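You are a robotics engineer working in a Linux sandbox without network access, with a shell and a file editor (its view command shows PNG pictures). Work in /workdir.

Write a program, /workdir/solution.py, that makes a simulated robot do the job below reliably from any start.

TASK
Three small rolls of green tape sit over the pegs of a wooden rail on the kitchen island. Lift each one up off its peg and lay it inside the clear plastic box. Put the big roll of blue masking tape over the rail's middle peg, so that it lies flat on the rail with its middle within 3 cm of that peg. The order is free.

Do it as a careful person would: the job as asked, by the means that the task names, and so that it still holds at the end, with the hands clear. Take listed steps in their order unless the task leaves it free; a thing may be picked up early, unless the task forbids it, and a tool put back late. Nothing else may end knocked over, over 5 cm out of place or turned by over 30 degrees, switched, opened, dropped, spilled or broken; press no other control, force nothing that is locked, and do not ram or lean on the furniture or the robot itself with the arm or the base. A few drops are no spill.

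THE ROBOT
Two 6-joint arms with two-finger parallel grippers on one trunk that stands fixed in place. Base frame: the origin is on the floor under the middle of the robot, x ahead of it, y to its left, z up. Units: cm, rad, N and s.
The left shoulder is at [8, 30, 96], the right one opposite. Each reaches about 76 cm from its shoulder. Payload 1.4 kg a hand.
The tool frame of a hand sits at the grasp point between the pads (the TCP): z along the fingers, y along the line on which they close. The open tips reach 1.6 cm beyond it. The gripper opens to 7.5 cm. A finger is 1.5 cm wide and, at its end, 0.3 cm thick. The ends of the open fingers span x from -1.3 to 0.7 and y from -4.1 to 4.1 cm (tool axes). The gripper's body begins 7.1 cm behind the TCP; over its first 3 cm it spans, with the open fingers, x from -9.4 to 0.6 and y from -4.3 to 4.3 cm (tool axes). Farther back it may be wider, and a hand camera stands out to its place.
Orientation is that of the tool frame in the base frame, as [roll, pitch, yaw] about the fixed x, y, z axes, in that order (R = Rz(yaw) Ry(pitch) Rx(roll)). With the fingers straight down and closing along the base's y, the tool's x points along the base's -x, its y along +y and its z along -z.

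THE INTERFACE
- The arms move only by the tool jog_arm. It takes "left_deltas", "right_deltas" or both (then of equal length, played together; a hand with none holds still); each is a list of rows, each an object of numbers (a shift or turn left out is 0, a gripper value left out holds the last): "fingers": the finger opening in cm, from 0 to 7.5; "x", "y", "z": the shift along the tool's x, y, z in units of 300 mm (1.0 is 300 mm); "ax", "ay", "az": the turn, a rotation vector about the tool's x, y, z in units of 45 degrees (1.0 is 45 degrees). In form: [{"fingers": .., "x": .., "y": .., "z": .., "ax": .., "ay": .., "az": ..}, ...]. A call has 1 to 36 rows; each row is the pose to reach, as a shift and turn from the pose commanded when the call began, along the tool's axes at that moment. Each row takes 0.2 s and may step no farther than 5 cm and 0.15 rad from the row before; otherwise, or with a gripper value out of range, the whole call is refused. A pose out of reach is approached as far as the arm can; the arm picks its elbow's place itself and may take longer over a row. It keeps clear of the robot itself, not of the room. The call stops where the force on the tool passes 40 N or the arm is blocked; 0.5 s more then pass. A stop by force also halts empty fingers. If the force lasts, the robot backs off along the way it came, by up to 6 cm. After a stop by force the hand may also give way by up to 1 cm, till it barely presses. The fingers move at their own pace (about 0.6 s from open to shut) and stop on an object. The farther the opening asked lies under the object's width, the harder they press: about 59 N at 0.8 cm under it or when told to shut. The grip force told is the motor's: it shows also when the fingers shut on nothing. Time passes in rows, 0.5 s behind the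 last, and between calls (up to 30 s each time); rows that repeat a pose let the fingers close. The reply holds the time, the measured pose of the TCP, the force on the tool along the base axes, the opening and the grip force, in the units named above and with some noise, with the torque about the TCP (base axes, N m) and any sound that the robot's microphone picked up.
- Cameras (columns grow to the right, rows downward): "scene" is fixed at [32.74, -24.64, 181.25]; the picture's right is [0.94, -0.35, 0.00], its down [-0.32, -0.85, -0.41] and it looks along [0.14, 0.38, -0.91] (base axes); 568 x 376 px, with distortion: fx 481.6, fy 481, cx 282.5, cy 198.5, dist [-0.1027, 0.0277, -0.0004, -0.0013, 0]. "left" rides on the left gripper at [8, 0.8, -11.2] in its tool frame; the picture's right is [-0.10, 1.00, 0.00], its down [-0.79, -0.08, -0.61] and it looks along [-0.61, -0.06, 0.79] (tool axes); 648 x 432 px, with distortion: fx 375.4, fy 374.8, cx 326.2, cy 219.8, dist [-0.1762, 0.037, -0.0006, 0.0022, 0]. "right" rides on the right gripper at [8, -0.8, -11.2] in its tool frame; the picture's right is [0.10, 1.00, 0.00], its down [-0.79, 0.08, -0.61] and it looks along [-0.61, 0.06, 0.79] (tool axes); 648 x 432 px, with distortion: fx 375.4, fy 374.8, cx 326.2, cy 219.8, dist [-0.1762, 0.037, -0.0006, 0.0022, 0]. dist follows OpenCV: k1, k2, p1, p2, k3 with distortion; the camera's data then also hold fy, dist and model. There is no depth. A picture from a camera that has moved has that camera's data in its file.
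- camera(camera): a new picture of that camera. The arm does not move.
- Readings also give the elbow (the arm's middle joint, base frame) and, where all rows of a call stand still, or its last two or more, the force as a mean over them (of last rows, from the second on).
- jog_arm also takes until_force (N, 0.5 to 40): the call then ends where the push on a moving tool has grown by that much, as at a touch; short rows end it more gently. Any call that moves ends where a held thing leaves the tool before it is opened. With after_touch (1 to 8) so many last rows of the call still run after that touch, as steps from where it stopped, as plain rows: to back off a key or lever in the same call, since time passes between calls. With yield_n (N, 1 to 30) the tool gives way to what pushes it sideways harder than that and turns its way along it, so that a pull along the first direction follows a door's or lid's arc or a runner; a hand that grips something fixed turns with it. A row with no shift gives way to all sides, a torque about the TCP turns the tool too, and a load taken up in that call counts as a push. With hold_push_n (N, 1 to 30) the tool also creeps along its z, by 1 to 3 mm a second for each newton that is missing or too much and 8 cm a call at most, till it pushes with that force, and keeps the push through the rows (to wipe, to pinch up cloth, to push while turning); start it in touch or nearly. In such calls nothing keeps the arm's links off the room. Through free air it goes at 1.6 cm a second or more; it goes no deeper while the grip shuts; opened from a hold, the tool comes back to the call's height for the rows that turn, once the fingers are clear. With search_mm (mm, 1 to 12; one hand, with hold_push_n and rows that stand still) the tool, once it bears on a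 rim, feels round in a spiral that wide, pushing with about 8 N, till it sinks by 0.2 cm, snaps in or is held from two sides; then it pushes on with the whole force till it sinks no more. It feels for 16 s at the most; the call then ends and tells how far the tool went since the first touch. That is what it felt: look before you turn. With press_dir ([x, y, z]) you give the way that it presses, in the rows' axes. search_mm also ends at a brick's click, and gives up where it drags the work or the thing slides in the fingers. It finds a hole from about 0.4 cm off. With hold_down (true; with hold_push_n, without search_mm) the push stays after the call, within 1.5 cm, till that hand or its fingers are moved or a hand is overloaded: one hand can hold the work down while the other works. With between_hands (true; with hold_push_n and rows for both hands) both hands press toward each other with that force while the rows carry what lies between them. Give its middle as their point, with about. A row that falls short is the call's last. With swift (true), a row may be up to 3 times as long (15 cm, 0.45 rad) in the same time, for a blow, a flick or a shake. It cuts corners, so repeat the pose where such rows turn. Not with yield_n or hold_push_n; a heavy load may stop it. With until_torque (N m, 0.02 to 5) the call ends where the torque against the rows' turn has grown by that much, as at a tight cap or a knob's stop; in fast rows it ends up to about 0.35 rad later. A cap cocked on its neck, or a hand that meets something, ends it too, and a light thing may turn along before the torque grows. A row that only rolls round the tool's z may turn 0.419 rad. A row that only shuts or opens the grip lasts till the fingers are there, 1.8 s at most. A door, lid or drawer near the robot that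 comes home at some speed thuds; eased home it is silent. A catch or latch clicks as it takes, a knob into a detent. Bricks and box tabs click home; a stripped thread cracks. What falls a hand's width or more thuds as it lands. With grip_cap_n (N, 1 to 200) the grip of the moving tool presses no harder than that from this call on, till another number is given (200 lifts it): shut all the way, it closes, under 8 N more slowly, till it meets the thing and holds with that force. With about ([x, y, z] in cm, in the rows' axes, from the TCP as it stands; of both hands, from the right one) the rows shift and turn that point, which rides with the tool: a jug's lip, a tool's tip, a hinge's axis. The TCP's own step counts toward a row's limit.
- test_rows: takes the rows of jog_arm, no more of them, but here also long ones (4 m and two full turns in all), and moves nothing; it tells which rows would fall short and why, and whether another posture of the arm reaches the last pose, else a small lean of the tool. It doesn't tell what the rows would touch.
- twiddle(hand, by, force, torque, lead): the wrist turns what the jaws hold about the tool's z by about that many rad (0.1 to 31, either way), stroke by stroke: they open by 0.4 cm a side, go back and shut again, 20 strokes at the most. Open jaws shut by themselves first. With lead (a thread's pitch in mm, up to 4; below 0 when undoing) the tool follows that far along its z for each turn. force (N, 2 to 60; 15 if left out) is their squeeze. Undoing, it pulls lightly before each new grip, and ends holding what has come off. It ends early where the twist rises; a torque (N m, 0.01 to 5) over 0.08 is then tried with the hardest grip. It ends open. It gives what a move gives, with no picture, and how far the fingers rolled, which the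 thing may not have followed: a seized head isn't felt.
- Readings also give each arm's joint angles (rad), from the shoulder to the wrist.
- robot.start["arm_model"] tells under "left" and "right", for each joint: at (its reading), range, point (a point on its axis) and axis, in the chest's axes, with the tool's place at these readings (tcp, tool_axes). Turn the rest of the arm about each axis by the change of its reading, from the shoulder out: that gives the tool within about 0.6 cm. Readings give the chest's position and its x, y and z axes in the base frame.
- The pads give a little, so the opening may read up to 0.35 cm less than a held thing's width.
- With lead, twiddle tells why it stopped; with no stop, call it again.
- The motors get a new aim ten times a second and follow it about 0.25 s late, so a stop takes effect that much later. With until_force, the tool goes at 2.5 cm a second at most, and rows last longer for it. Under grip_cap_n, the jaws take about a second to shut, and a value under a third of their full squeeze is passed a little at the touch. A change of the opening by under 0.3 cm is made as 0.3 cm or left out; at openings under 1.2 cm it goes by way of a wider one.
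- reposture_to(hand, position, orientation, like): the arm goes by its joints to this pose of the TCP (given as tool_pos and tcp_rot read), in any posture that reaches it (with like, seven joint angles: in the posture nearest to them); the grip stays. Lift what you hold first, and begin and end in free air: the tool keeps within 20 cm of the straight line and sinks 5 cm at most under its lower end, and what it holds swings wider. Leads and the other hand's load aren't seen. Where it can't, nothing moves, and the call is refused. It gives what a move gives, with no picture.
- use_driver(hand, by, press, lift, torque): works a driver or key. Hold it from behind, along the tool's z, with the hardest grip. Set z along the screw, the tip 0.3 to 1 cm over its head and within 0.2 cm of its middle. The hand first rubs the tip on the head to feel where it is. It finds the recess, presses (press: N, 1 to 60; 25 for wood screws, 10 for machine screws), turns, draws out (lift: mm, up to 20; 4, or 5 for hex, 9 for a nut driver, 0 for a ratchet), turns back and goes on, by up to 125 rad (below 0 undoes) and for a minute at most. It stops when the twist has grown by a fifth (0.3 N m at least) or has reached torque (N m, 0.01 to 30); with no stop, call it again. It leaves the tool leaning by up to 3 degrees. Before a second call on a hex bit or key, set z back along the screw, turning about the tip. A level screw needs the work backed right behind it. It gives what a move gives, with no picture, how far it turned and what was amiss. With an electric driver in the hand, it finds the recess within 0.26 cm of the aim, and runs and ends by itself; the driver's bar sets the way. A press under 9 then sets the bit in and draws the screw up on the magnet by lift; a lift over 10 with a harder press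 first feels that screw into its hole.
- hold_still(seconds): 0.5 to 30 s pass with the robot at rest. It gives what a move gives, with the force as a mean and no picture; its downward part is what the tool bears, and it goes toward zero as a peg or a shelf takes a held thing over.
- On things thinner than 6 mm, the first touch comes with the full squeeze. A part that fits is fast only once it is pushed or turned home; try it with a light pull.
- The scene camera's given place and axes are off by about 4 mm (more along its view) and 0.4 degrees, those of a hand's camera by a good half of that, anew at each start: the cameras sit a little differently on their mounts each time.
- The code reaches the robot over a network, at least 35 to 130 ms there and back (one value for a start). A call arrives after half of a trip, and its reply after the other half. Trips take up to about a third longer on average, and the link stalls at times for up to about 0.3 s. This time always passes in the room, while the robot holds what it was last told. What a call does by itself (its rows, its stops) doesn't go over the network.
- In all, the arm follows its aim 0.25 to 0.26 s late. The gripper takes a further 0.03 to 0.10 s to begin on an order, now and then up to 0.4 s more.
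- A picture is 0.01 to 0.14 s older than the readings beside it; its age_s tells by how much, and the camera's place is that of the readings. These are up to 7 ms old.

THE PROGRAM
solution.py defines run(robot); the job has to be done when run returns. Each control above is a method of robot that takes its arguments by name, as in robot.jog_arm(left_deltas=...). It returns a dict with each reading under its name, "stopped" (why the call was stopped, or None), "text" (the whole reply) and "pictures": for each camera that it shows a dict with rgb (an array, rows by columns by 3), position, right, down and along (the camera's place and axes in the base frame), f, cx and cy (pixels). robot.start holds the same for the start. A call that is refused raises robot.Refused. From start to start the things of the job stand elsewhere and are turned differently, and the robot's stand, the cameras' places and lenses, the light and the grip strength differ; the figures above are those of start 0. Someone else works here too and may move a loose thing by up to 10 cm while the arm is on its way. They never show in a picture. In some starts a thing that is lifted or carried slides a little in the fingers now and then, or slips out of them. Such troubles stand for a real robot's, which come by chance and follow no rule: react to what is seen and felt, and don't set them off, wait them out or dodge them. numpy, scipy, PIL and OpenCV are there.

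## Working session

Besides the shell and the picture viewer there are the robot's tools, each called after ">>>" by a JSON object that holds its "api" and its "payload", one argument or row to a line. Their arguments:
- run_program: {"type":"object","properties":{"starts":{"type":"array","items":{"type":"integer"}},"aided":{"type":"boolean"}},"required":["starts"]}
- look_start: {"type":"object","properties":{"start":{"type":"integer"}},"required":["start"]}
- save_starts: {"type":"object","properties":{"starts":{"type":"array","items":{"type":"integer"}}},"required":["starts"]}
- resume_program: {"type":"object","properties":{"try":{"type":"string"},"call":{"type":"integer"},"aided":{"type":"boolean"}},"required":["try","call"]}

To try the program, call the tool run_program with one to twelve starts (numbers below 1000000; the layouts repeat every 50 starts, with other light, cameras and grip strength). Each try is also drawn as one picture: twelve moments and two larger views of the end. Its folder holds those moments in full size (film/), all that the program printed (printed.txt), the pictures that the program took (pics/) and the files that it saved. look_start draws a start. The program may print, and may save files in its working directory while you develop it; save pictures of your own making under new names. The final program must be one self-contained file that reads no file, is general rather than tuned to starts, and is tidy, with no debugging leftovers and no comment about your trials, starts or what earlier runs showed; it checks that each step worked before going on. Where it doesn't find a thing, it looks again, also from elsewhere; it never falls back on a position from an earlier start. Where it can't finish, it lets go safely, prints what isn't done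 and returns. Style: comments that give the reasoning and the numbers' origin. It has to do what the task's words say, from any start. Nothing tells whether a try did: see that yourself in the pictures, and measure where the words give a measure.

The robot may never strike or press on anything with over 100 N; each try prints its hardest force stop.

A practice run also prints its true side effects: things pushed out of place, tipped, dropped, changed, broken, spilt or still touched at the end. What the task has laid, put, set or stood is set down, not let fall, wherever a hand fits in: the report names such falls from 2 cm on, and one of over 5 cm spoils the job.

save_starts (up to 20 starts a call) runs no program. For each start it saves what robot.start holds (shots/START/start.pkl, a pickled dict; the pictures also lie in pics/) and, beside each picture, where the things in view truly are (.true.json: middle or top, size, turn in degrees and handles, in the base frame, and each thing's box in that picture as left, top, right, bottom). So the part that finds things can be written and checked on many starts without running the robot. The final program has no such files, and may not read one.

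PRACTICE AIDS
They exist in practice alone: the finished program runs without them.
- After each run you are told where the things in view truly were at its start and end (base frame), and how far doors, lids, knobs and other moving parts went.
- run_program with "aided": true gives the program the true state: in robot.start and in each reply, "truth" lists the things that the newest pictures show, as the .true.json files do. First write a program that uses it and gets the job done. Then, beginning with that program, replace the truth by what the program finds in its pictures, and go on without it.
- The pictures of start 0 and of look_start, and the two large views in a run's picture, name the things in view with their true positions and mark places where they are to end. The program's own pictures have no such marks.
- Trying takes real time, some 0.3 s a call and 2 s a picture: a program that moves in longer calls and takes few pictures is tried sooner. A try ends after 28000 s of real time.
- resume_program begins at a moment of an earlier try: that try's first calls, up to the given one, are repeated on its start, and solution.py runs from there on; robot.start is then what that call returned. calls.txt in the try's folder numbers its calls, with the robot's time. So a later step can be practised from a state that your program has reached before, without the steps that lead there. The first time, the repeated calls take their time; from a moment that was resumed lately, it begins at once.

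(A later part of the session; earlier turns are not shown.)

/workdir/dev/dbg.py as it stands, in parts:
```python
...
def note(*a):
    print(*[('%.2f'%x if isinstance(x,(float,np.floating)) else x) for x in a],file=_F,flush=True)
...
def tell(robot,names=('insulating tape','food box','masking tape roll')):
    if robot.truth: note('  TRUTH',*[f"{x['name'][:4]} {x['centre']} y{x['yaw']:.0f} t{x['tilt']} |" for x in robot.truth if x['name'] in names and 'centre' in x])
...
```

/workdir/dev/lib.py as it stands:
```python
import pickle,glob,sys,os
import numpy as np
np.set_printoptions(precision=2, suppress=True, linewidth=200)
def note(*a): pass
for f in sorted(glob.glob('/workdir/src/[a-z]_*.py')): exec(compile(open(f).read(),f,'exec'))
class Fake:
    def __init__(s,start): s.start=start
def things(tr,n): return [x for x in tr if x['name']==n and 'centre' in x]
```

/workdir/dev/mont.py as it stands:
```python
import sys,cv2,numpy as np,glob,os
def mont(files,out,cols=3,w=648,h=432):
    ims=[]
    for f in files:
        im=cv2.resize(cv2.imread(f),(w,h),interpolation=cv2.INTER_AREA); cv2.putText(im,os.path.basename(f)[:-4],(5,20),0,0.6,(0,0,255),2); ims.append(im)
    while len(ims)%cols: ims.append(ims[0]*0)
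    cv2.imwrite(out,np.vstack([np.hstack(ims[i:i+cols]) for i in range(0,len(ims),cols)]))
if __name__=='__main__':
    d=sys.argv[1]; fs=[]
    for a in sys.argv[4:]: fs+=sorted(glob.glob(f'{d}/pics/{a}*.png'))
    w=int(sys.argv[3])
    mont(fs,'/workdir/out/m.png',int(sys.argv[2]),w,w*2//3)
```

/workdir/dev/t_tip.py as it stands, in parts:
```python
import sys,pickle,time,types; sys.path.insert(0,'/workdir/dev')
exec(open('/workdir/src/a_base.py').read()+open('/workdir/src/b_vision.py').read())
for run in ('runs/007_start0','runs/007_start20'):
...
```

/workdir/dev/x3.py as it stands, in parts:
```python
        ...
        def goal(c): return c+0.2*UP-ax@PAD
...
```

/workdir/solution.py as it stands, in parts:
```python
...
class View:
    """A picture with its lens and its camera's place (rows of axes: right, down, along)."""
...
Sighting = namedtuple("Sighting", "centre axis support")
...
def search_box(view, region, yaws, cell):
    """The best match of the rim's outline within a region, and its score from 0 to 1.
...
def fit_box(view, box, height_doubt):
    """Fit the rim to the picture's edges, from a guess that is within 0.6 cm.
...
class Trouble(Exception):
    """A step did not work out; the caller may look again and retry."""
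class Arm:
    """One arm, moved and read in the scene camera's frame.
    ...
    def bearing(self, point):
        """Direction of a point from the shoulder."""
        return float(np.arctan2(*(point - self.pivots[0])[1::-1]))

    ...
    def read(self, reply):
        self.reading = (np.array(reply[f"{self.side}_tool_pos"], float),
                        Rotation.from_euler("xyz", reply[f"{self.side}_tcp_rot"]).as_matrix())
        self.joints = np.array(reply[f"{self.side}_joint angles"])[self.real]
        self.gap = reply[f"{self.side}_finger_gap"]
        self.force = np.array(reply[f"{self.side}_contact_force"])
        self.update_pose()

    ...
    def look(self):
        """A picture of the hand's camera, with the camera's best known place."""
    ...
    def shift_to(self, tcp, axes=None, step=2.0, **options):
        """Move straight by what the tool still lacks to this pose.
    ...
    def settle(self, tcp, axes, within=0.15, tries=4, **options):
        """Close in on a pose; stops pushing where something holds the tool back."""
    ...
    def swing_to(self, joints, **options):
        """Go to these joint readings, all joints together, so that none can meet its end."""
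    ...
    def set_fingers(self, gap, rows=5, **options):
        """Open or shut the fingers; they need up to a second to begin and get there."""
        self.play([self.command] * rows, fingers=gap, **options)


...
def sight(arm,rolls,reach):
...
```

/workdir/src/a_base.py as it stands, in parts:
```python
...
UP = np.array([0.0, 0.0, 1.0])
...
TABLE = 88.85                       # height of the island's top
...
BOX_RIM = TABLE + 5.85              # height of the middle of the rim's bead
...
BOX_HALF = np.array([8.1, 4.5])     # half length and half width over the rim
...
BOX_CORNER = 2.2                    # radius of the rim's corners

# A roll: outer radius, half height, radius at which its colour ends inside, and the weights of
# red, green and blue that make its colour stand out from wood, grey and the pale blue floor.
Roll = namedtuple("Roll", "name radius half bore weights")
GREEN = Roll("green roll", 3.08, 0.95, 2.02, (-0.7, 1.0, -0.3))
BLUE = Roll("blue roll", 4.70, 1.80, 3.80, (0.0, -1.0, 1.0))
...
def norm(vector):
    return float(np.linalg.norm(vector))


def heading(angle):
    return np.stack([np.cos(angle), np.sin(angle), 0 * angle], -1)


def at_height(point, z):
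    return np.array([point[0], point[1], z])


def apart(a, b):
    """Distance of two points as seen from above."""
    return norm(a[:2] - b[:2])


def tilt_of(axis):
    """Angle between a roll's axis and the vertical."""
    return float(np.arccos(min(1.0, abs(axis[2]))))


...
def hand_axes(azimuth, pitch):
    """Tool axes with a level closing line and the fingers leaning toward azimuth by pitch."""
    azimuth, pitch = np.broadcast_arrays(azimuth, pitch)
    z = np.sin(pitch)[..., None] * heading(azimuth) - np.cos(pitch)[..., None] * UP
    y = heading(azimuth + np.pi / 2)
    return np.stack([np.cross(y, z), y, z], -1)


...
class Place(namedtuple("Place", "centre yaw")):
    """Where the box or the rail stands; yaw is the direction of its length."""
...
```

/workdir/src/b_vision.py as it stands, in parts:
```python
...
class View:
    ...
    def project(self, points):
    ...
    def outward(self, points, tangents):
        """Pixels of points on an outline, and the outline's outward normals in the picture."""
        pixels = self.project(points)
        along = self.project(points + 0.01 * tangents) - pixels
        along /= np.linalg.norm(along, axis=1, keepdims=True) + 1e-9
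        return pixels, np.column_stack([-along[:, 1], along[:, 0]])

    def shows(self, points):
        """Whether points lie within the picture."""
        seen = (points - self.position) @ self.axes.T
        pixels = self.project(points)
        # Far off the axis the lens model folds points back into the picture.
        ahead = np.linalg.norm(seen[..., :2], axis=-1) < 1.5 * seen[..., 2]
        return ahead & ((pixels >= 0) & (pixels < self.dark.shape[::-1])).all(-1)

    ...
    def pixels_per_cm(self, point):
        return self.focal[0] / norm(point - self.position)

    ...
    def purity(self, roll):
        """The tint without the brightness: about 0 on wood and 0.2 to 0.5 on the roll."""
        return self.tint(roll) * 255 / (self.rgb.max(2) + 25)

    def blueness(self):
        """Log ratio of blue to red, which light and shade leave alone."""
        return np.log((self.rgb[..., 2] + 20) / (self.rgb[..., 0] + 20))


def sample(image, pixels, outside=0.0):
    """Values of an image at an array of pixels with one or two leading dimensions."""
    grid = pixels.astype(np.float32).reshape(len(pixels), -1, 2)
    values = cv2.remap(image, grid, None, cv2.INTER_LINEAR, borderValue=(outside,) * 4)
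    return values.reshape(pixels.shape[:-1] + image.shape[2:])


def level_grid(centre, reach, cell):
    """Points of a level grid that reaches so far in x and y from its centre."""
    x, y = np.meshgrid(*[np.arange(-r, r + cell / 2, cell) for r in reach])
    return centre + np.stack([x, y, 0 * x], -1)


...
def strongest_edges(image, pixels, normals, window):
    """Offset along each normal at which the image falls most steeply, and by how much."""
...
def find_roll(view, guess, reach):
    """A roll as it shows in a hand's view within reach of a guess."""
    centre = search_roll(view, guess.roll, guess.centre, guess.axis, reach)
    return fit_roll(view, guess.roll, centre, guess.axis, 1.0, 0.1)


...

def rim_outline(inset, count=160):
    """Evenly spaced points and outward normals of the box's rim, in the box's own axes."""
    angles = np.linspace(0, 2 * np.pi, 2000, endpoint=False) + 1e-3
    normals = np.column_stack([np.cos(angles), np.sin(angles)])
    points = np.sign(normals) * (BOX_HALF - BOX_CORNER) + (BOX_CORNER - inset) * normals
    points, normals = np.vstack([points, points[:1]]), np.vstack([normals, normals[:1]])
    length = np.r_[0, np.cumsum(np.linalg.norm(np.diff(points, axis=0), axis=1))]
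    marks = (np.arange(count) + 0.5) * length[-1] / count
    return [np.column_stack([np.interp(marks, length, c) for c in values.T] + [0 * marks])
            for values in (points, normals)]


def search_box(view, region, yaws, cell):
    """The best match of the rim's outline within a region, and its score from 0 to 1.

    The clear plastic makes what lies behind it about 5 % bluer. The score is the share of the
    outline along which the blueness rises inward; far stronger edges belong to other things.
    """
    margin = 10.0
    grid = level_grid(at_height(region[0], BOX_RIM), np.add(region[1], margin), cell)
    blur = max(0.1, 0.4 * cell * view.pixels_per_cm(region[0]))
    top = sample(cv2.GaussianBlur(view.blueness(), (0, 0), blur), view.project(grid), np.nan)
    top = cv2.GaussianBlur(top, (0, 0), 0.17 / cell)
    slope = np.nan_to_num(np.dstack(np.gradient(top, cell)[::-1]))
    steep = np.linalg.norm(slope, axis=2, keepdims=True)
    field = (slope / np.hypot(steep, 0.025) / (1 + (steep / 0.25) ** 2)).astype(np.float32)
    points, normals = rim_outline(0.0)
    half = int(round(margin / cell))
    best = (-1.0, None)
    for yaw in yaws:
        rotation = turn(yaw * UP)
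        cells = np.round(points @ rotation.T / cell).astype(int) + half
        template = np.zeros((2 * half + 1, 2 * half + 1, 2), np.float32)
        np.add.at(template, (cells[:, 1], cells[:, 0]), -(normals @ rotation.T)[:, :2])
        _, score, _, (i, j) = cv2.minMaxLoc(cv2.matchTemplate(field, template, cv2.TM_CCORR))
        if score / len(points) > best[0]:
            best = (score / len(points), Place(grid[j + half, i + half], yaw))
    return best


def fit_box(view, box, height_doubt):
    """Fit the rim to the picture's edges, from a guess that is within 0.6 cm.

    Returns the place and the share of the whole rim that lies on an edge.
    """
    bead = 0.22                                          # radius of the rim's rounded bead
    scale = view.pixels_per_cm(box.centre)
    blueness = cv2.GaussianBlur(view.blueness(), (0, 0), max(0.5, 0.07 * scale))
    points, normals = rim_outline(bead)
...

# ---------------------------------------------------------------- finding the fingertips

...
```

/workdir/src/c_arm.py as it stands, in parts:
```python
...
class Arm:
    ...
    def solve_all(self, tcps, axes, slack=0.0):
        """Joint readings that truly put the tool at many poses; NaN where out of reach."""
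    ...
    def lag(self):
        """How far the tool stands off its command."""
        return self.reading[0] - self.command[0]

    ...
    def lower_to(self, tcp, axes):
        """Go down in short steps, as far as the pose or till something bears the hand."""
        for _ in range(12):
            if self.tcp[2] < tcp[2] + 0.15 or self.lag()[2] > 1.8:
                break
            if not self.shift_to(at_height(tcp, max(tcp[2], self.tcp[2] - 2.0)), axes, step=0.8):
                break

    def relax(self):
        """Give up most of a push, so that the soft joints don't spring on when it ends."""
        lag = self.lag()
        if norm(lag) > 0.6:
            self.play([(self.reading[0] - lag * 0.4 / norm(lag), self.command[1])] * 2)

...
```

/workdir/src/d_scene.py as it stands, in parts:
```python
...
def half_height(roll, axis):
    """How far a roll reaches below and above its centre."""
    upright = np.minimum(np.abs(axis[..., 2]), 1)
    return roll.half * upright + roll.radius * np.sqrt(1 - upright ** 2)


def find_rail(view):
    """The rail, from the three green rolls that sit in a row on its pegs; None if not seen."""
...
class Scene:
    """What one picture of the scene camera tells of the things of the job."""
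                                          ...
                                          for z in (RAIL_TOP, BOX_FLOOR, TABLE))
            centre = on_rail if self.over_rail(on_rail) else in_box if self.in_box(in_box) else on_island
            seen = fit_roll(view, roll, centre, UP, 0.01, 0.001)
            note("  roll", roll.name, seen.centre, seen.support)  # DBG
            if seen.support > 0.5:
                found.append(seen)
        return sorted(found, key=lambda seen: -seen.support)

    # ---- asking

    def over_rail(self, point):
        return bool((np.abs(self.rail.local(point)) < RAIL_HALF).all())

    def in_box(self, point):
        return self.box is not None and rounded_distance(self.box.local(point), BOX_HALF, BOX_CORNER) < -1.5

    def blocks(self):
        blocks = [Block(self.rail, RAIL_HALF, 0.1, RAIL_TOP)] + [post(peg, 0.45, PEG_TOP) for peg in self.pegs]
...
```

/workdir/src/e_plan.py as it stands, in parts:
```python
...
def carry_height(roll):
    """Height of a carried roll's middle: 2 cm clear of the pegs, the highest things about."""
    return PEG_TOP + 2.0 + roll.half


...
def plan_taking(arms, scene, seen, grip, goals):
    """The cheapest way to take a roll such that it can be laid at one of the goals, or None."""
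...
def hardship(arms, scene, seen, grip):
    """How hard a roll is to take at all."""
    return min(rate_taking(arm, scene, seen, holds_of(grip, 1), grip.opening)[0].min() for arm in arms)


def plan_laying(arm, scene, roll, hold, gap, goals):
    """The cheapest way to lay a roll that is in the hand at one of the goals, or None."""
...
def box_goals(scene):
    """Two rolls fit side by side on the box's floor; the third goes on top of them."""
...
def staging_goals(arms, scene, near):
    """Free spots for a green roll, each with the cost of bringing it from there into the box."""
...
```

```bash
cd /workdir; cat > src/f_task.py <<'EOF'
# ---------------------------------------------------------------- the job

class Job:
    """Looks at the scene, moves one roll, and looks again, till nothing is left to do."""

    HOVER = 3.5         # over a grasp, the fingertips are then 1 cm or more above the roll
    SQUEEZE = 40        # N; firm for rolls of a few grams, and it leaves them round

    def __init__(self, robot):
        self.robot = robot
        self.arms = [Arm(robot, side) for side in ("left", "right")]
        self.scene = None

    # ---- looking

    def park(self, arm):
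        """Up and out to the side, where the arm hides nothing from the scene camera."""
        if arm.tcp[2] < 98.5:
            arm.shift_to(at_height(arm.tcp, 100.5), step=2.5)
        out = np.sign(arm.pivots[0, 1])
        rest = np.array([24.0, 46.0 * out, 104.0])
        if norm(arm.tcp - rest) > 5:
            arm.swing_to(rest, hand_axes(0.8 * out, 0.45), fingers=Arm.OPEN)

    def survey(self):
        for arm in self.arms:
            self.park(arm)
        view = View(self.robot.camera(camera="scene")["pictures"]["scene"])
        rail = self.scene.rail if self.scene else find_rail(view)
        if rail is None:
            raise Trouble("the rail with its three rolls isn't seen")
        self.scene = Scene(view, rail)
        tell(self.robot)  # DBG

    def watch(self, arm, point, azimuth):
        """Look at a point from well above everything, with the hand as steep as it can be."""
        pitches = np.radians(np.arange(20, 61, 5))
        for way in (azimuth, arm.bearing(point)):
            # The camera sees best what lies a little ahead of the fingers.
            tcps = at_height(point, 102.0) - np.outer(4 + 8 * pitches, heading(way))
            axes = hand_axes(way, pitches)
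            fit = np.flatnonzero(~np.isnan(arm.solve_all(tcps, axes)[:, 0]))
            if len(fit):
                arm.swing_to(tcps[fit[0]], axes[fit[0]], fingers=Arm.OPEN)
                return arm.sight(self.scene.rolls)
        raise Trouble("no place to look from is within reach")

    @staticmethod
    def confirm(view, guess, reach):
        """A roll as a hand's view shows it near a guess; one that is nearly flat is flat."""
        seen = find_roll(view, guess, reach)
        note("   confirm", seen.centre, seen.centre - guess.centre, seen.axis[:2], seen.support)  # DBG
        if seen.support < 0.55:
            raise Trouble(f"the {guess.roll.name} isn't where it was expected")
        return seen._replace(axis=UP) if tilt_of(seen.axis) < 0.09 else seen

    @staticmethod
    def measure_hold(arm, view, roll, hold):
        """How the roll sits in the fingers now; it may have slid since it was last seen."""
        frame = arm.axes @ hold.axes.T
        guess = Sighting(roll, arm.tcp - frame @ hold.tcp, frame[:, 2], 0.0)
        seen = find_roll(view, guess, 1.8)
        note("   hold", (seen.centre - guess.centre) @ frame, (seen.axis @ frame)[:2], seen.support, "gap", arm.gap)  # DBG
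        if seen.support < 0.5:
            return hold
        forward = np.cross(arm.axes[:, 1], seen.axis)
        frame = np.column_stack([forward, np.cross(seen.axis, forward), norm(forward) * seen.axis]) / norm(forward)
        return Hold((arm.tcp - seen.centre) @ frame, frame.T @ arm.axes)

    def find_box(self, view):
        """Put the box, and what is in it, where a hand's view shows it."""
        old = self.scene.box
        score, box = search_box(view, (old.centre, (2.5, 2.5)), old.yaw + np.radians(np.arange(-12, 13, 3)), 0.2)
        box, support = fit_box(view, box, 0.3)
        note("   box seen", box.centre - old.centre, np.degrees(box.yaw - old.yaw), score, support)  # DBG
        if score < 0.2 or support < 0.3:
            raise Trouble("the box isn't where it was expected")
        self.scene.move_box(Place(at_height(box.centre, BOX_RIM), box.yaw))

    # ---- taking and laying

    def take(self, target, grip, goals):
        """Take a roll and lift it; returns the arm and its hold."""
        plan = plan_taking(self.arms, self.scene, target, grip, goals)
        if plan is None:
            raise Trouble(f"no hand can take the {target.roll.name}")
        arm = plan.arm
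        view = self.watch(arm, target.centre, np.arctan2(*plan.frame[1::-1, 0]))
        if not arm.taught:
            raise Trouble("the hand's camera sees none of the rolls")
        seen = self.confirm(view, target, 2.4)
        # What the arm can reach is only known now that its error is.
        plan = plan_taking([arm], self.scene, target._replace(axis=seen.axis), grip, goals)
        if plan is None:
            raise Trouble(f"the {target.roll.name} is out of this hand's reach")
        note("TAKE", arm.side, target.roll.name, target.centre, "cost", plan.cost, "hold", plan.hold.tcp, "pitch", np.degrees(np.arccos(-plan.hold.axes[2, 2])), "az", np.degrees(np.arctan2(*plan.frame[1::-1, 0])), "goal", plan.goal.point)  # DBG
        axes, offset = plan.frame @ plan.hold.axes, plan.frame @ plan.hold.tcp
        lift = (carry_height(seen.roll) - seen.centre[2]) * UP
        arm.swing_to(seen.centre + offset + lift, axes, fingers=grip.opening, grip_cap_n=self.SQUEEZE)
        for _ in range(3):
            arm.settle(seen.centre + offset + self.HOVER * UP, axes, within=0.25, tries=2)
            seen = self.confirm(arm.sight(self.scene.rolls), seen, 1.5)
            if apart(seen.centre + offset, arm.tcp) < 0.35:
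                break
        arm.lower_to(seen.centre + offset, axes)
        # The joints' play shifts the hand as it comes down, and a finger may nudge the roll.
        seen = self.confirm(arm.look(), seen, 1.2)
        arm.settle(seen.centre + offset, axes, within=0.25, tries=2)
        miss = arm.tcp - seen.centre - offset
        note("   grasp miss", miss @ plan.frame)  # DBG
        if miss[2] > 0.7 or norm(miss) > 1.0:
            raise Trouble("the fingers don't get down round the roll")
        arm.set_fingers(0.0, rows=7)
        if abs(arm.gap - grip.width) > 0.6:
            arm.set_fingers(grip.opening)
            raise Trouble("the fingers didn't close on the roll as they should")
        self.scene.rolls = [other for other in self.scene.rolls if other is not target]
        top = arm.tcp + lift
        arm.shift_to(top, step=1.0)
        arm.settle(top, axes, within=0.6, tries=1)
        self.check_grip(arm)
        return arm, self.measure_hold(arm, arm.look(), seen.roll, plan.hold)

    @staticmethod
    def check_grip(arm):
        if arm.gap < 0.5:
            raise Trouble("the roll has slipped out of the fingers")

    def lay(self, arm, roll, grip, hold, goals, boxed=False):
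        """Carry the roll that is in the hand to one of the goals, set it down and draw back."""
        def aim(plan, hold):
            centre = plan.goal.point + half_height(roll, plan.frame[:, 2]) * UP
            return (centre + plan.frame @ hold.tcp, plan.frame @ hold.axes,
                    (carry_height(roll) - plan.goal.point[2] - roll.half) * UP)

        def choose(goals):
            plan = plan_laying(arm, self.scene, roll, hold, grip.release, goals)
            if plan is None:
                raise Trouble(f"the {roll.name} can't be laid from this hold")
            note("LAY", plan.goal.point, "cost", plan.cost, "tilt", np.degrees(tilt_of(plan.frame[:, 2])), "az", np.degrees(np.arctan2(*plan.frame[1::-1, 0])))  # DBG
            return plan

        plan = choose(goals)
        if boxed:
            # From right above, the box's near side is out of the picture.
            tcp, axes, lift = aim(plan, hold)
            arm.swing_to(tcp + lift + UP - 5 * at_height(plan.frame[:, 0], 0), axes)
            self.check_grip(arm)
            self.find_box(arm.sight(self.scene.rolls))
            plan = choose(box_goals(self.scene))
        tcp, axes, lift = aim(plan, hold)
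        arm.swing_to(tcp + lift, axes)
        self.check_grip(arm)
        view = arm.sight(self.scene.rolls)
        hold = self.measure_hold(arm, view, roll, hold)
        if boxed:
            old = self.scene.box
            self.find_box(view)
            plan = plan._replace(goal=Goal(self.scene.box.carry(plan.goal.point, old), 0.0))
        tcp, axes, lift = aim(plan, hold)
        arm.settle(tcp + lift - 0.5 * UP, axes, within=0.25, tries=2)
        # Aiming a little too low makes sure of the touch; the soft joints press with 1 or 2 N.
        arm.lower_to(tcp - 0.4 * UP, axes)
        self.check_grip(arm)
        note("   lay miss", (arm.tcp - tcp) @ plan.frame, "lag", arm.lag())  # DBG
        if arm.tcp[2] - tcp[2] > (2.2 if boxed else 1.2):
            arm.shift_to(tcp + lift, step=1.0)
            raise Trouble("something is in the way under the roll")
        arm.relax()
        arm.look()  # DBG
        arm.set_fingers(max(grip.release, min(arm.gap + 1.0, Arm.OPEN)))
        arm.shift_to(at_height(arm.tcp, tcp[2] + lift[2] + 0.5), step=1.0)
        return plan

    # ---- the steps

    def next_step(self):
        """Make one move; returns False if there is none left to make."""
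        scene = self.scene
        greens = [seen for seen in scene.rolls if seen.roll is GREEN and not scene.in_box(seen.centre)]
        lying = [seen for seen in greens if not scene.over_rail(seen.centre)]
        blues = [seen for seen in scene.rolls if seen.roll is BLUE]
        if lying:
            arm, hold = self.take(lying[0], GREEN_WALL, box_goals(scene))
            plan = self.lay(arm, GREEN, GREEN_WALL, hold, box_goals(scene), boxed=True)
            self.watch(arm, plan.goal.point, arm.bearing(plan.goal.point))
        elif greens:
            target = min(greens, key=lambda seen: hardship(self.arms, scene, seen, ACROSS))
            goals = staging_goals(self.arms, scene, target.centre)
            arm, hold = self.take(target, ACROSS, goals)
            self.lay(arm, GREEN, ACROSS, hold, goals)
        elif blues and apart(blues[0].centre, scene.rail.centre) > 2:
            goals = [Goal(scene.rail.centre, 0.0)]
            arm, hold = self.take(blues[0], BLUE_WALL, goals)
            self.lay(arm, BLUE, BLUE_WALL, hold, goals)
            self.watch(arm, scene.rail.centre, arm.bearing(scene.rail.centre))
        else:
            return False
        return True


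def run(robot):
    job = Job(robot)
    troubles = 0
    for _ in range(14):
        try:
            job.survey()
            if not job.next_step():
                break
        except Trouble as trouble:
            note("TROUBLE", trouble)  # DBG
            print(trouble)
            troubles += 1
            if troubles > 1 or any(0.5 < arm.gap < 7 and arm.tcp[2] > 97 for arm in job.arms):
                return
EOF
python3 - <<'EOF'
s=open('/workdir/src/a_base.py').read()
s=s.rstrip('\n')+'''

    def carry(self, point, before):
        """Where a point is that has ridden along from an earlier place to this one."""
        return self.centre + self.axes @ before.axes.T @ (point - before.centre)


'''
open('/workdir/src/a_base.py','w').write(s)
s=open('/workdir/src/d_scene.py').read()
s=s.replace('''    # ---- asking
''','''    def move_box(self, box):
        self.rolls = [seen._replace(centre=box.carry(seen.centre, self.box)) if self.in_box(seen.centre) else seen
                      for seen in self.rolls]
        self.box = box

    # ---- asking
''')
open('/workdir/src/d_scene.py','w').write(s)
EOF
cat > build.sh <<'EOF'
#!/bin/bash
# build.sh dbg|final
cd /workdir
python3 - "$1" <<'PY'
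import sys,glob
s='\n\n\n'.join(open(f).read().strip('\n') for f in sorted(glob.glob('src/[a-z]_*.py')))+'\n'
if sys.argv[1]=='final': s=''.join(l for l in s.splitlines(True) if not l.rstrip().endswith('# DBG'))
else: s+=open('dev/dbg.py').read()
open('solution.py','w').write(s); compile(s,'solution.py','exec'); print(len(s.splitlines()),'lines')
PY
EOF
chmod +x build.sh; ./build.sh dbg
```

```text
1282 lines
```

>>> {"api": "run_program", "payload": {
  "starts": [21],
  "aided": true
}}

```text
start 21: the program ran to its end; ended at 75 s after 50 calls; force stops 0; side effects: fit e d1 insulating tape1 is still touched; picture: runs/011_start21/film.png
truly, at the start (base frame, cm): insulating tape middle [62.0, 22.6, 93.5], turned -90.0 degrees; food box top [45.2, -1.5, 89.2], turned -117.0 degrees; insulating tape middle [62.0, 6.6, 93.5], turned -90.0 degrees; insulating tape middle [62.0, 14.6, 93.5], turned -90.0 degrees; masking tape roll middle [48.2, 26.0, 90.6], turned -116.0 degrees; dowelled rail middle [62.0, 14.6, 90.7], turned -90.0 degrees; soft-face mallet middle [50.5, -21.9, 90.6], turned 0.0 degrees; food box middle [45.2, -1.5, 91.8], turned -117.0 degrees; dowel 1 middle [62.0, 22.6, 93.8], slid to 0.0 (shut -0.1, open 1.5); dowel 2 middle [62.0, 14.6, 93.8], slid to 0.0 (shut -0.1, open 1.5); dowel 3 middle [62.0, 6.6, 93.8], slid to 0.0 (shut -0.1, open 1.5)
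truly, at the end (base frame, cm): insulating tape middle [42.2, 3.7, 98.3], turned -75.0 degrees; insulating tape middle [62.0, 6.6, 93.5], turned -90.0 degrees; insulating tape middle [62.0, 14.6, 93.5], turned -90.0 degrees; masking tape roll middle [48.2, 26.0, 90.6], turned -116.0 degrees; dowelled rail middle [62.0, 14.6, 90.7], turned -90.0 degrees; food box middle [45.2, -1.5, 91.8], turned -117.0 degrees; dowel 3 middle [62.0, 6.6, 93.8], slid to 0.0 (shut -0.1, open 1.5); dowel 2 middle [62.0, 14.6, 93.8], slid to 0.0 (shut -0.1, open 1.5); dowel 1 middle [62.0, 22.6, 93.8], slid to 0.0 (shut -0.1, open 1.5); soft-face mallet middle [50.5, -21.9, 90.6], turned 0.0 degrees
truly, parts that move: dowel 1 slides from -1 (shut) to 15 (open) mm: 0 at the start, 0 to 0 on the way, 0 at the end; dowel 2 slides from -1 (shut) to 15 (open) mm: 0 at the start, 0 to 0 on the way, 0 at the end; dowel 3 slides from -1 (shut) to 15 (open) mm: 0 at the start, 0 to 0 on the way, 0 at the end
the box isn't where it was expected
```

```bash
cd /workdir; cat > dev/nt.sh <<'EOF'
#!/bin/bash
# nt.sh RUN [pattern]  compact notes
grep -v -E '^    (mark|pic)|^  (roll|box) ' runs/$1/notes.txt | sed -E 's/ +/ /g; s/ F \[[^]]*\]//; s/\[ /[/g' | grep -E "${2:-.}"
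EOF
chmod +x dev/nt.sh; dev/nt.sh 011_start21 | cut -c1-150; python3 dev/mont.py runs/011_start21 4 400 0[0-9][1-9]_left 0[1-9]0_left
```

```text
 l 6 at [30.55 29.79 100.12] lag [-0.08 -0.01 -0.38] gap 7.50 
 l 11 at [24.07 45.9 104.08] lag [0.07 -0.1 0.08] gap 7.50 
 r 6 at [30.68 -30.04 100.08] lag [0.03 0. -0.42] gap 7.50 
 r 11 at [24.1 -45.85 104.03] lag [0.1 0.15 0.03] gap 7.50 
 TRUTH insu [62.0, 22.6, 93.5] y-90 t0 | insu [62.0, 6.6, 93.5] y-90 t0 | insu [62.0, 14.6, 93.5] y-90 t0 | mask [48.2, 26.0, 90.6] y-116 t0 |
 l 16 at [55.8 29.1 102.41] lag [-0.05 0.28 0.41] gap 7.50 
 learn 1.92 [0.95 0.99 0.99] [-0.5 2.43 -3.71 3.81 -0.07 0.19] [0.86 0.83 0.2 ]
 confirm [62.9 23.57 93.6 ] [-0.09 0.03 0.05] [-0. -0.] 1.00
TAKE left green roll [62.99 23.53 93.55] cost 0.55 hold [-0.64 0. 0.84] pitch 45.00 az -36.48 goal [52. 14. 88.85]
 l 4 at [62.43 24.16 99.86] lag [0.04 0.22 0.98] gap 7.50 
 l 2 at [62.51 24. 97.57] lag [0.05 0.27 0.61] gap 7.50 
 l 2 at [62.5 23.98 97.56] lag [0.17 0.3 0.24] gap 7.50 
 learn 0.55 [1. 1. 1.] [-0.46 2.48 -3.62 3.81 -0.26 -0.01] [0.85 0.87 0.17]
 confirm [62.97 23.5 93.59] [0.06 -0.07 -0. ] [0. -0.] 0.85
 l 4 at [62.52 23.73 95.82] lag [0.11 0.15 0.62] gap 7.50 
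 l 3 at [62.65 23.77 94.31] lag [0.21 0.04 0.51] gap 7.50 
 confirm [63.02 23.56 93.61] [0.06 0.06 0.02] [-0. -0.] 0.85
 l 2 at [62.7 23.84 94.3 ] lag [0.39 -0.05 0.37] gap 7.50 
 l 2 at [62.66 23.89 94.32] lag [0.54 -0.1 0.25] gap 7.50 
 grasp miss [0.14 0.05 -0.13]
 l 7 at [62.62 23.93 94.3 ] lag [0.5 -0.06 0.23] gap 6.03 
 l 6 at [61.68 23.96 97.43] lag [-0.14 -0.02 -1.14] gap 6.03 
 l 2 at [62.57 23.95 99.8 ] lag [-0.12 0. -0.08] gap 6.03 
 hold [-0.29 0.05 0.14] [0.01 0. ] 1.00 gap 6.03
LAY [52. 14. 88.85] cost 0.41 tilt 0.00 az -19.19
 l 6 at [51.65 14.17 98.05] lag [0.01 0.1 -0.7 ] gap 6.03 
 hold [0.04 0.03 0.04] [-0. 0.] 0.92 gap 6.03
 l 4 at [51.62 14.03 96.32] lag [-0.12 0.13 -0.4 ] gap 6.03 
 l 4 at [51.79 13.96 95.11] lag [-0.06 0.08 0.42] gap 6.03 
 l 4 at [51.64 14.08 92.77] lag [-0.11 0.13 0.11] gap 6.03 
 l 4 at [51.85 13.94 90.98] lag [0.02 0.06 0.37] gap 6.03 
 l 3 at [52.19 13.82 90.77] lag [0.54 -0.15 1.13] gap 6.03 
 l 3 at [52.25 13.91 90.76] lag [1.14 -0.28 1.88] gap 6.03 
 lay miss [0.65 0.08 0.31] lag [1.14 -0.28 1.88]
 l 2 at [51.99 13.96 90.79] lag [0.01 -0.02 0.33] gap 6.03 
 l 5 at [51.99 13.95 90.81] lag [0.01 -0.03 0.35] gap 7.50 
 l 10 at [51.46 14.17 98.07] lag [-0.03 0.03 -0.92] gap 7.50 
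 l 2 at [51.34 14.18 100.67] lag [-0. -0.01 -0.76] gap 7.50 
 l 17 at [24.18 46.08 104.03] lag [0.18 0.07 0.04] gap 7.50 
 TRUTH insu [50.9, 13.2, 89.7] y-71 t0 | insu [62.0, 6.6, 93.5] y-90 t0 | insu [62.0, 14.6, 93.5] y-90 t0 | mask [48.2, 26.0, 90.6] y-116 t0 |
 l 15 at [45.29 16.42 102.16] lag [-0.05 0.17 0.16] gap 7.50 
 learn 0.53 [0.98 0.99 0.99 0.99] [-0.43 2.25 -3.33 3.88 -0.36 0.3 ] [0.79 1.07 0.11]
 confirm [51.69 14.07 89.84] [-0.07 0.06 0.04] [-0. 0.] 0.95
TAKE left green roll [51.76 14.01 89.8 ] cost 0.10 hold [-0.59 -2.3 1.28] pitch 25.00 az -19.28 goal [47.43 2.19 89.2 ]
 l 3 at [50.2 12.17 99.69] lag [-0.16 0.08 0.35] gap 4.50 
 l 4 at [50.97 11.95 94.79] lag [0.11 0.04 0.51] gap 4.20 
 l 2 at [50.31 12.15 93.62] lag [0.03 0.1 -0.49] gap 4.20 
 learn 0.36 [1. 1.] [-0.45 2.34 -3.42 3.9 -0.51 0.26] [0.77 1.11 0.08]
 confirm [51.73 13.99 89.84] [0.04 -0.07 -0. ] [0. -0.] 0.91
 l 4 at [50.54 12.06 91.76] lag [0.03 0.18 -0.28] gap 4.20 
 l 2 at [50.45 12.04 91.05] lag [0.03 0.21 -0.35] gap 4.20 
 confirm [51.77 13.95 89.8 ] [0.04 -0.04 -0.04] [0. -0.] 0.89
 grasp miss [-0.02 0.06 -0.04]
 l 7 at [50.47 11.97 90.99] lag [0.04 0.14 -0.4 ] gap 1.53 
 l 10 at [49.88 12.1 98.91] lag [-0.01 0.12 -0.7 ] gap 1.53 
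 l 2 at [50.39 11.92 100.2 ] lag [-0.06 0.06 0.32] gap 1.50 
 hold [-0.11 -0.06 0.11] [0.01 -0. ] 0.85 gap 1.50
LAY [47.43 2.19 89.2 ] cost 0.06 tilt 0.00 az -23.88
 l 6 at [41.56 2.46 99.66] lag [0.06 0.09 -0.57] gap 1.50 
 learn 0.33 [1. 1.] [-0.48 2.31 -3.41 4.06 -0.66 0.27] [0.8 1.11 0.12]
 box seen [-1.66 -0.51 -0.25] 20.87 0.37 0.22
TROUBLE the box isn't where it was expected
```

View /workdir/out/m.png

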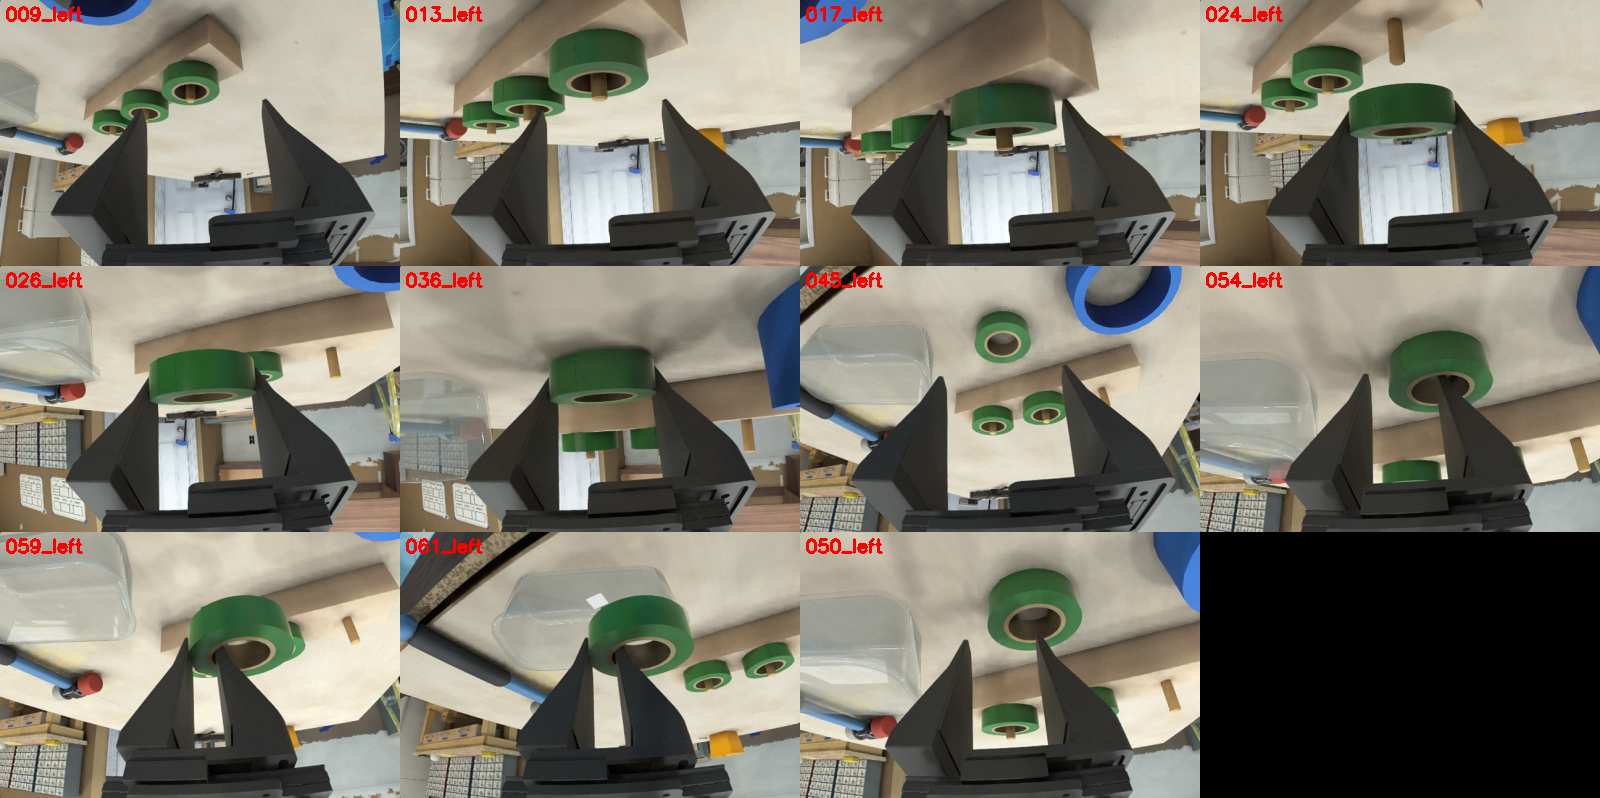

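```bash
cd /workdir; cat >> dev/dbg.py <<'EOF'
_fb=Job.find_box; _BOXES=[]
def _find_box(self,view):
    tr=[x for x in (self.robot.truth or []) if x['name']=='food box' and 'centre' in x]
    _BOXES.append(dict(rgb=view.rgb.astype(np.uint8),position=view.position,axes=view.axes,focal=view.focal,middle=view.middle,dist=view.dist,box=tuple(self.scene.box)))
    _pk.dump(_BOXES,open('boxes.pkl','wb')); return _fb(self,view)
Job.find_box=_find_box
EOF
python3 - <<'EOF'
exec(open('/workdir/dev/lib.py').read())
L=pickle.load(open('runs/011_start21/log.pkl','rb'))
v=View([o for n,k,o in L[1:] if n=='camera'][-1]['pictures']['left'])
b=v.blueness(); m=np.median(b[:300]); im=np.clip((b-m)*1200+100,0,255).astype(np.uint8)
cv2.imwrite('out/m.png',np.hstack([v.rgb[:300,:,::-1].astype(np.uint8),cv2.cvtColor(im[:300],cv2.COLOR_GRAY2BGR)]))
EOF
```

```text
(no output)
```

View /workdir/out/m.png

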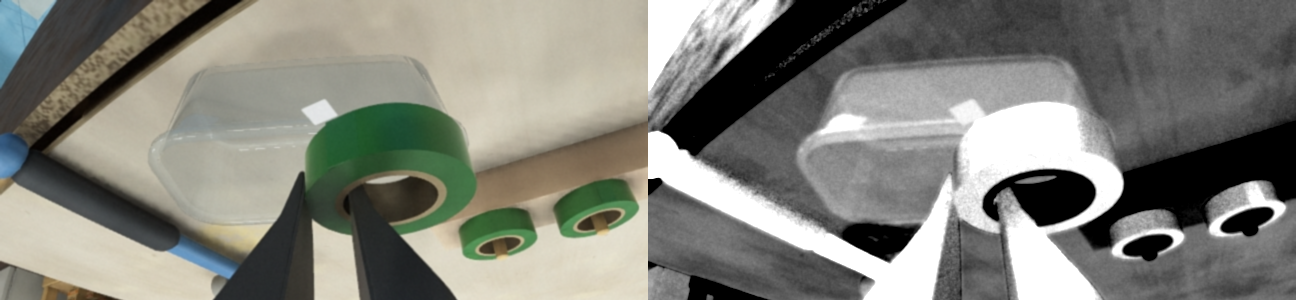

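```bash
cd /workdir; python3 - <<'EOF'
s=open('src/b_vision.py').read()
a=s.index("def rim_outline("); b=s.index("def search_box(")
s=s[:a]+'''def rounded_outline(half, corner, count):
    """Evenly spaced points and outward normals of a level rounded rectangle about the origin."""
    angles = np.linspace(0, 2 * np.pi, 2000, endpoint=False) + 1e-3
    normals = heading(np.r_[angles, angles[0]])
    points = np.sign(normals) * np.r_[np.subtract(half, corner), 0] + corner * normals
    length = np.r_[0, np.cumsum(np.linalg.norm(np.diff(points, axis=0), axis=1))]
    marks = (np.arange(count) + 0.5) * length[-1] / count
    return [np.column_stack([np.interp(marks, length, c) for c in values.T]) for values in (points, normals)]


'''+s[b:]
s=s.replace("points, normals = rim_outline(0.0)","points, normals = rounded_outline(BOX_HALF, BOX_CORNER, 160)")
a=s.index("def fit_box("); b=s.index("# ---------------------------------------------------------------- finding the fingertips")
s=s[:a]+'''def box_silhouette(view, box, count=120):
    """Points (in the box's own axes) on its silhouette, their pixels and outward normals."""
    hull = np.vstack([rounded_outline(half, corner, 120)[0] + (z - BOX_RIM) * UP for half, corner, z in BOX_SHAPE])
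    seen = (box.centre + hull @ box.axes.T - view.position) @ view.axes.T
    flat = (seen[:, :2] / np.maximum(seen[:, 2:], 1.0)).astype(np.float32)
    order = cv2.convexHull(flat, returnPoints=False).ravel()
    order = np.r_[order[::-1], order[-1]]
    length = np.r_[0, np.cumsum(np.linalg.norm(np.diff(flat[order], axis=0), axis=1))]
    marks = (np.arange(count) + 0.5) * length[-1] / count
    points, ahead = (np.column_stack([np.interp(marks + step, length, c) for c in hull[order].T])
                     for step in (0, 0.2 * length[-1] / count))
    return (points, *view.outward(box.centre + points @ box.axes.T, (ahead - points) @ box.axes.T))


def clear_of_things(view):
    """Where a picture shows neither the robot nor a roll, nor their blurred edges."""
    hidden = (view.dark > 0.5) | (view.purity(GREEN) > 0.08) | (view.purity(BLUE) > 0.15)
    return 1 - cv2.dilate(hidden.astype(np.float32), np.ones((7, 7), np.uint8))


def nudge_box(view, box, reach, swing):
    """The place within reach and swing of a guess at which the box's silhouette fits best."""
    scale = view.pixels_per_cm(box.centre)
    clear = clear_of_things(view)
    blur = max(0.6, 0.1 * scale)
    blueness = cv2.GaussianBlur(view.blueness() * clear, (0, 0), blur) / (cv2.GaussianBlur(clear, (0, 0), blur) + 1e-6)
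    shifts = level_grid(np.zeros(3), (reach, reach), 0.25).reshape(-1, 1, 3)
    best = (-np.inf, box)
    for yaw in box.yaw + np.linspace(-swing, swing, 2 * int(swing / 0.04) + 1):
        turned = Place(box.centre, yaw)
        points, _, normals = box_silhouette(view, turned, 80)
        pixels = view.project(box.centre + points @ turned.axes.T + shifts)
        inner, outer = (pixels + way * max(1.5, 0.25 * scale) * normals for way in (-1, 1))
        rise = sample(blueness, inner) - sample(blueness, outer)
        votes = rise / np.hypot(rise, 0.025) / (1 + (rise / 0.2) ** 2) * sample(clear, inner) * sample(clear, outer)
        score = votes.mean(1)
        if score.max() > best[0]:
            best = (score.max(), Place(box.centre + shifts[score.argmax(), 0], yaw))
    return best[1]


def fit_box(view, box, height_doubt):
    """Fit the box's silhouette to the picture's edges, from a guess that is within 0.6 cm.

    Returns the place and the share of the unhidden silhouette that lies on an edge.
    """
    scale = view.pixels_per_cm(box.centre)
    blueness = cv2.GaussianBlur(view.blueness(), (0, 0), max(0.5, 0.07 * scale))
    clear = clear_of_things(view)
    state = np.zeros(4)                                  # shift and turn from the guess

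    def place(s):
        return Place(box.centre + s[:3], box.yaw + s[3])

    for reach in (0.7, 0.45, 0.3, 0.3):
        points, pixels, out = box_silhouette(view, place(state))
        offsets, falls = strongest_edges(blueness, pixels, out, max(2.0, round(reach * scale)))
        edges = pixels + offsets[:, None] * out
        free = sample(clear, pixels) * sample(clear, edges) > 0.5
        good = free & (falls > 0.008) & (falls < 0.15)
        if good.sum() < 20:
            return box, 0.0

        def misfit(s):
            moved = view.project(place(s).centre + points @ place(s).axes.T)
            return ((moved - edges) * out).sum(1)[good] / max(0.6, 0.07 * scale)

        for _ in range(3):
            weight = 1 / np.sqrt(1 + (misfit(state) * 0.3 / reach) ** 2)
            state = least_squares(lambda s: np.r_[weight * misfit(s), s[:2], s[2] / height_doubt],
                                  state, max_nfev=4).x
    return place(state), float((np.abs(misfit(state)) < 1.5).sum() / max(free.sum(), 0.4 * len(points)))


'''+s[b:]
open('src/b_vision.py','w').write(s)
s=open('src/a_base.py').read()
s=s.replace('''
# A roll: outer''','''# The box from outside, as level outlines (half sizes, corner radius, height) at rim and foot.
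BOX_SHAPE = [((8.05, 4.45), 2.15, BOX_RIM + 0.15), ((8.05, 4.45), 2.15, BOX_RIM - 0.15),
             ((6.9, 3.35), 1.5, TABLE + 0.2)]

# A roll: outer''')
open('src/a_base.py','w').write(s)
EOF
cat > dev/mkbox.py <<'EOF'
exec(open('/workdir/dev/lib.py').read())
out=[]
for d in sorted(glob.glob('runs/010_*'))+['runs/011_start21']:
    L=pickle.load(open(d+'/log.pkl','rb')); st=L[0]; A={h:Arm(Fake(st),h) for h in('left','right')}
    b=things(st['truth'],'food box'); 
    if not b: b=things([o for n,k,o in L[1:] if n=='camera' and things(o['truth'],'food box')][0]['truth'],'food box')
    box=Place(at_height(b[0]['centre'],BOX_RIM),np.radians(b[0]['yaw']))
    rolls=[Sighting(GREEN,at_height(x['centre'],93.55),UP,1) for x in things(st['truth'],'insulating tape')]+[Sighting(BLUE,at_height(things(st['truth'],'masking tape roll')[0]['centre'],90.65),UP,1)]
    for n,k,o in L[1:]:
        if n=='jog_arm':
            for a in A.values():
                before=a.joints; a.read(o); a.doubt+=np.diag(np.r_[[0.003]*3,[0.012]*3,.2,.2,.2]**2)*min(1,norm(a.joints-before))
        elif k['camera']!='scene':
            a=A[k['camera']]; a.robot.camera=lambda camera,o=o:o
            v=a.sight(rolls); u=v.project(box.centre)
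            if a.taught and v.shows(box.centre) and 100<u[0]<550 and 10<u[1]<250:
                out.append((d,o['pictures'][a.side],v.position,v.axes,tuple(box)))
pickle.dump(out,open('out/boxviews.pkl','wb')); print(len(out))
EOF
python3 dev/mkbox.py
cat > dev/t_box.py <<'EOF'
exec(open('/workdir/dev/lib.py').read())
D=pickle.load(open('out/boxviews.pkl','rb')); V=[]
for d,p,pos,ax,b in D:
    v=View(p); v.position,v.axes=pos,ax; V.append((d,v,Place(*b)))
rng=np.random.default_rng(1); ims=[]; R=[]
for d,v,b in V:
    g=Place(b.centre+np.r_[rng.uniform(-1.5,1.5,2),0],b.yaw+rng.uniform(-.1,.1))
    f,s=fit_box(v,nudge_box(v,g,2.5,.2),.3)
    g2=Place(b.centre+5*heading(rng.uniform(0,7)),b.yaw); f2,s2=fit_box(v,nudge_box(v,g2,2.5,.2),.3)
    print(d[9:],(f.centre-b.centre),'%.1f sup %.2f | moved %.2f err %.1f'%(np.degrees(f.yaw-b.yaw),s,s2,apart(f2.centre,b.centre)))
    pts,px,out=box_silhouette(v,f); bl=cv2.GaussianBlur(v.blueness(),(0,0),1.2); off,fall=strongest_edges(bl,px,out,8); ok=(sample(clear_of_things(v),px)>.5)&(fall>.01)
    R+=[(p[2],abs(p[0]),abs(p[1]),o/v.pixels_per_cm(f.centre+f.axes@p)) for p,o in zip(pts[ok],off[ok])]
    im=np.clip((bl-np.median(bl[:250]))*1000+100,0,255).astype(np.uint8); im=cv2.cvtColor(im,cv2.COLOR_GRAY2BGR)
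    for p in px: cv2.circle(im,tuple(np.round(p).astype(int).tolist()),1,(0,0,255),-1)
    ims.append(cv2.resize(im[:300],None,fx=.75,fy=.75))
R=np.array(R)
for name,m in (('foot side',(R[:,0]<-5.5)&(R[:,1]<5)),('foot end',(R[:,0]<-5.5)&(R[:,2]<1.6)),('foot corner',(R[:,0]<-5.5)&(R[:,2]>2.2)&(R[:,1]>5.8)),('flank low',(R[:,0]>-5.4)&(R[:,0]<-3)),('flank high',(R[:,0]>-3)&(R[:,0]<-.5)),('rim side',(R[:,0]>-.2)&(R[:,1]<5.5)),('rim end',(R[:,0]>-.2)&(R[:,2]<2)),('rim corner',(R[:,0]>-.2)&(R[:,2]>2.6)&(R[:,1]>6.3))): print(name,m.sum(),np.percentile(R[m,3],[25,50,75]))
ims=ims[-9:]; cv2.imwrite('out/m.png',np.vstack([np.hstack(ims[i:i+3]) for i in range(0,9,3)]))
EOF
python3 dev/t_box.py
```

```text
21
start10 [ 0.54 -1.81 -0.53] -1.0 sup 0.38 | moved 0.44 err 4.8
start10 [ 0.06 -0.18 -0.23] 0.2 sup 0.93 | moved 0.93 err 0.2
start11 [-0.3  -0.11  0.13] 0.4 sup 0.82 | moved 0.49 err 5.6
start11 [-0.6  -0.25  0.36] -0.6 sup 0.96 | moved 0.68 err 3.0
start18 [-0.16 -0.25  0.03] -0.4 sup 0.55 | moved 0.27 err 1.2
start18 [-0.07 -0.17 -0.04] -0.5 sup 0.91 | moved 0.00 err 6.4
start18 [ 0.08  0.1  -0.17] -0.7 sup 0.75 | moved 0.41 err 6.9
start18 [-0.2  -0.08  0.1 ] -2.3 sup 0.69 | moved 0.37 err 4.3
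start2 [-0.22 -0.2   0.07] -0.0 sup 0.95 | moved 0.11 err 6.7
start2 [-0.24 -0.07 -0.01] 1.5 sup 0.51 | moved 0.43 err 2.5
start4 [-0.26 -0.07  0.11] -0.8 sup 0.62 | moved 0.20 err 4.8
start4 [-0.2  -0.21  0.03] -1.1 sup 0.78 | moved 0.46 err 0.8
start5 [-0.09 -0.44 -0.07] 0.1 sup 0.82 | moved 0.58 err 1.0
start5 [-0.52 -0.35  0.16] -0.2 sup 0.71 | moved 0.34 err 0.3
start6 [-0.63 -0.09  0.05] -0.0 sup 0.81 | moved 0.76 err 0.8
start6 [-0.33 -0.25  0.1 ] -1.6 sup 0.81 | moved 0.55 err 1.2
start8 [ 0.33 -0.29 -0.05] 0.9 sup 0.54 | moved 0.31 err 6.7
start8 [-0.32 -0.02  0.03] 0.0 sup 0.75 | moved 0.73 err 0.7
start8 [-0.04 -0.14  0.  ] 0.2 sup 0.61 | moved 0.24 err 4.1
start21 [ 0.35 -0.15 -0.34] -0.7 sup 0.75 | moved 0.37 err 4.6
start21 [-0.04 -0.23  0.05] -0.3 sup 0.76 | moved 0.37 err 2.1
foot side 220 [-0.01  0.1   0.21]
foot end 29 [0.02 0.03 0.04]
foot corner 41 [-0.11 -0.04  0.21]
flank low 111 [-0.08  0.03  0.19]
flank high 109 [-0.37 -0.19 -0.05]
rim side 503 [-0.    0.02  0.04]
rim end 182 [0.   0.02 0.04]
rim corner 259 [-0.11 -0.07 -0.02]
```

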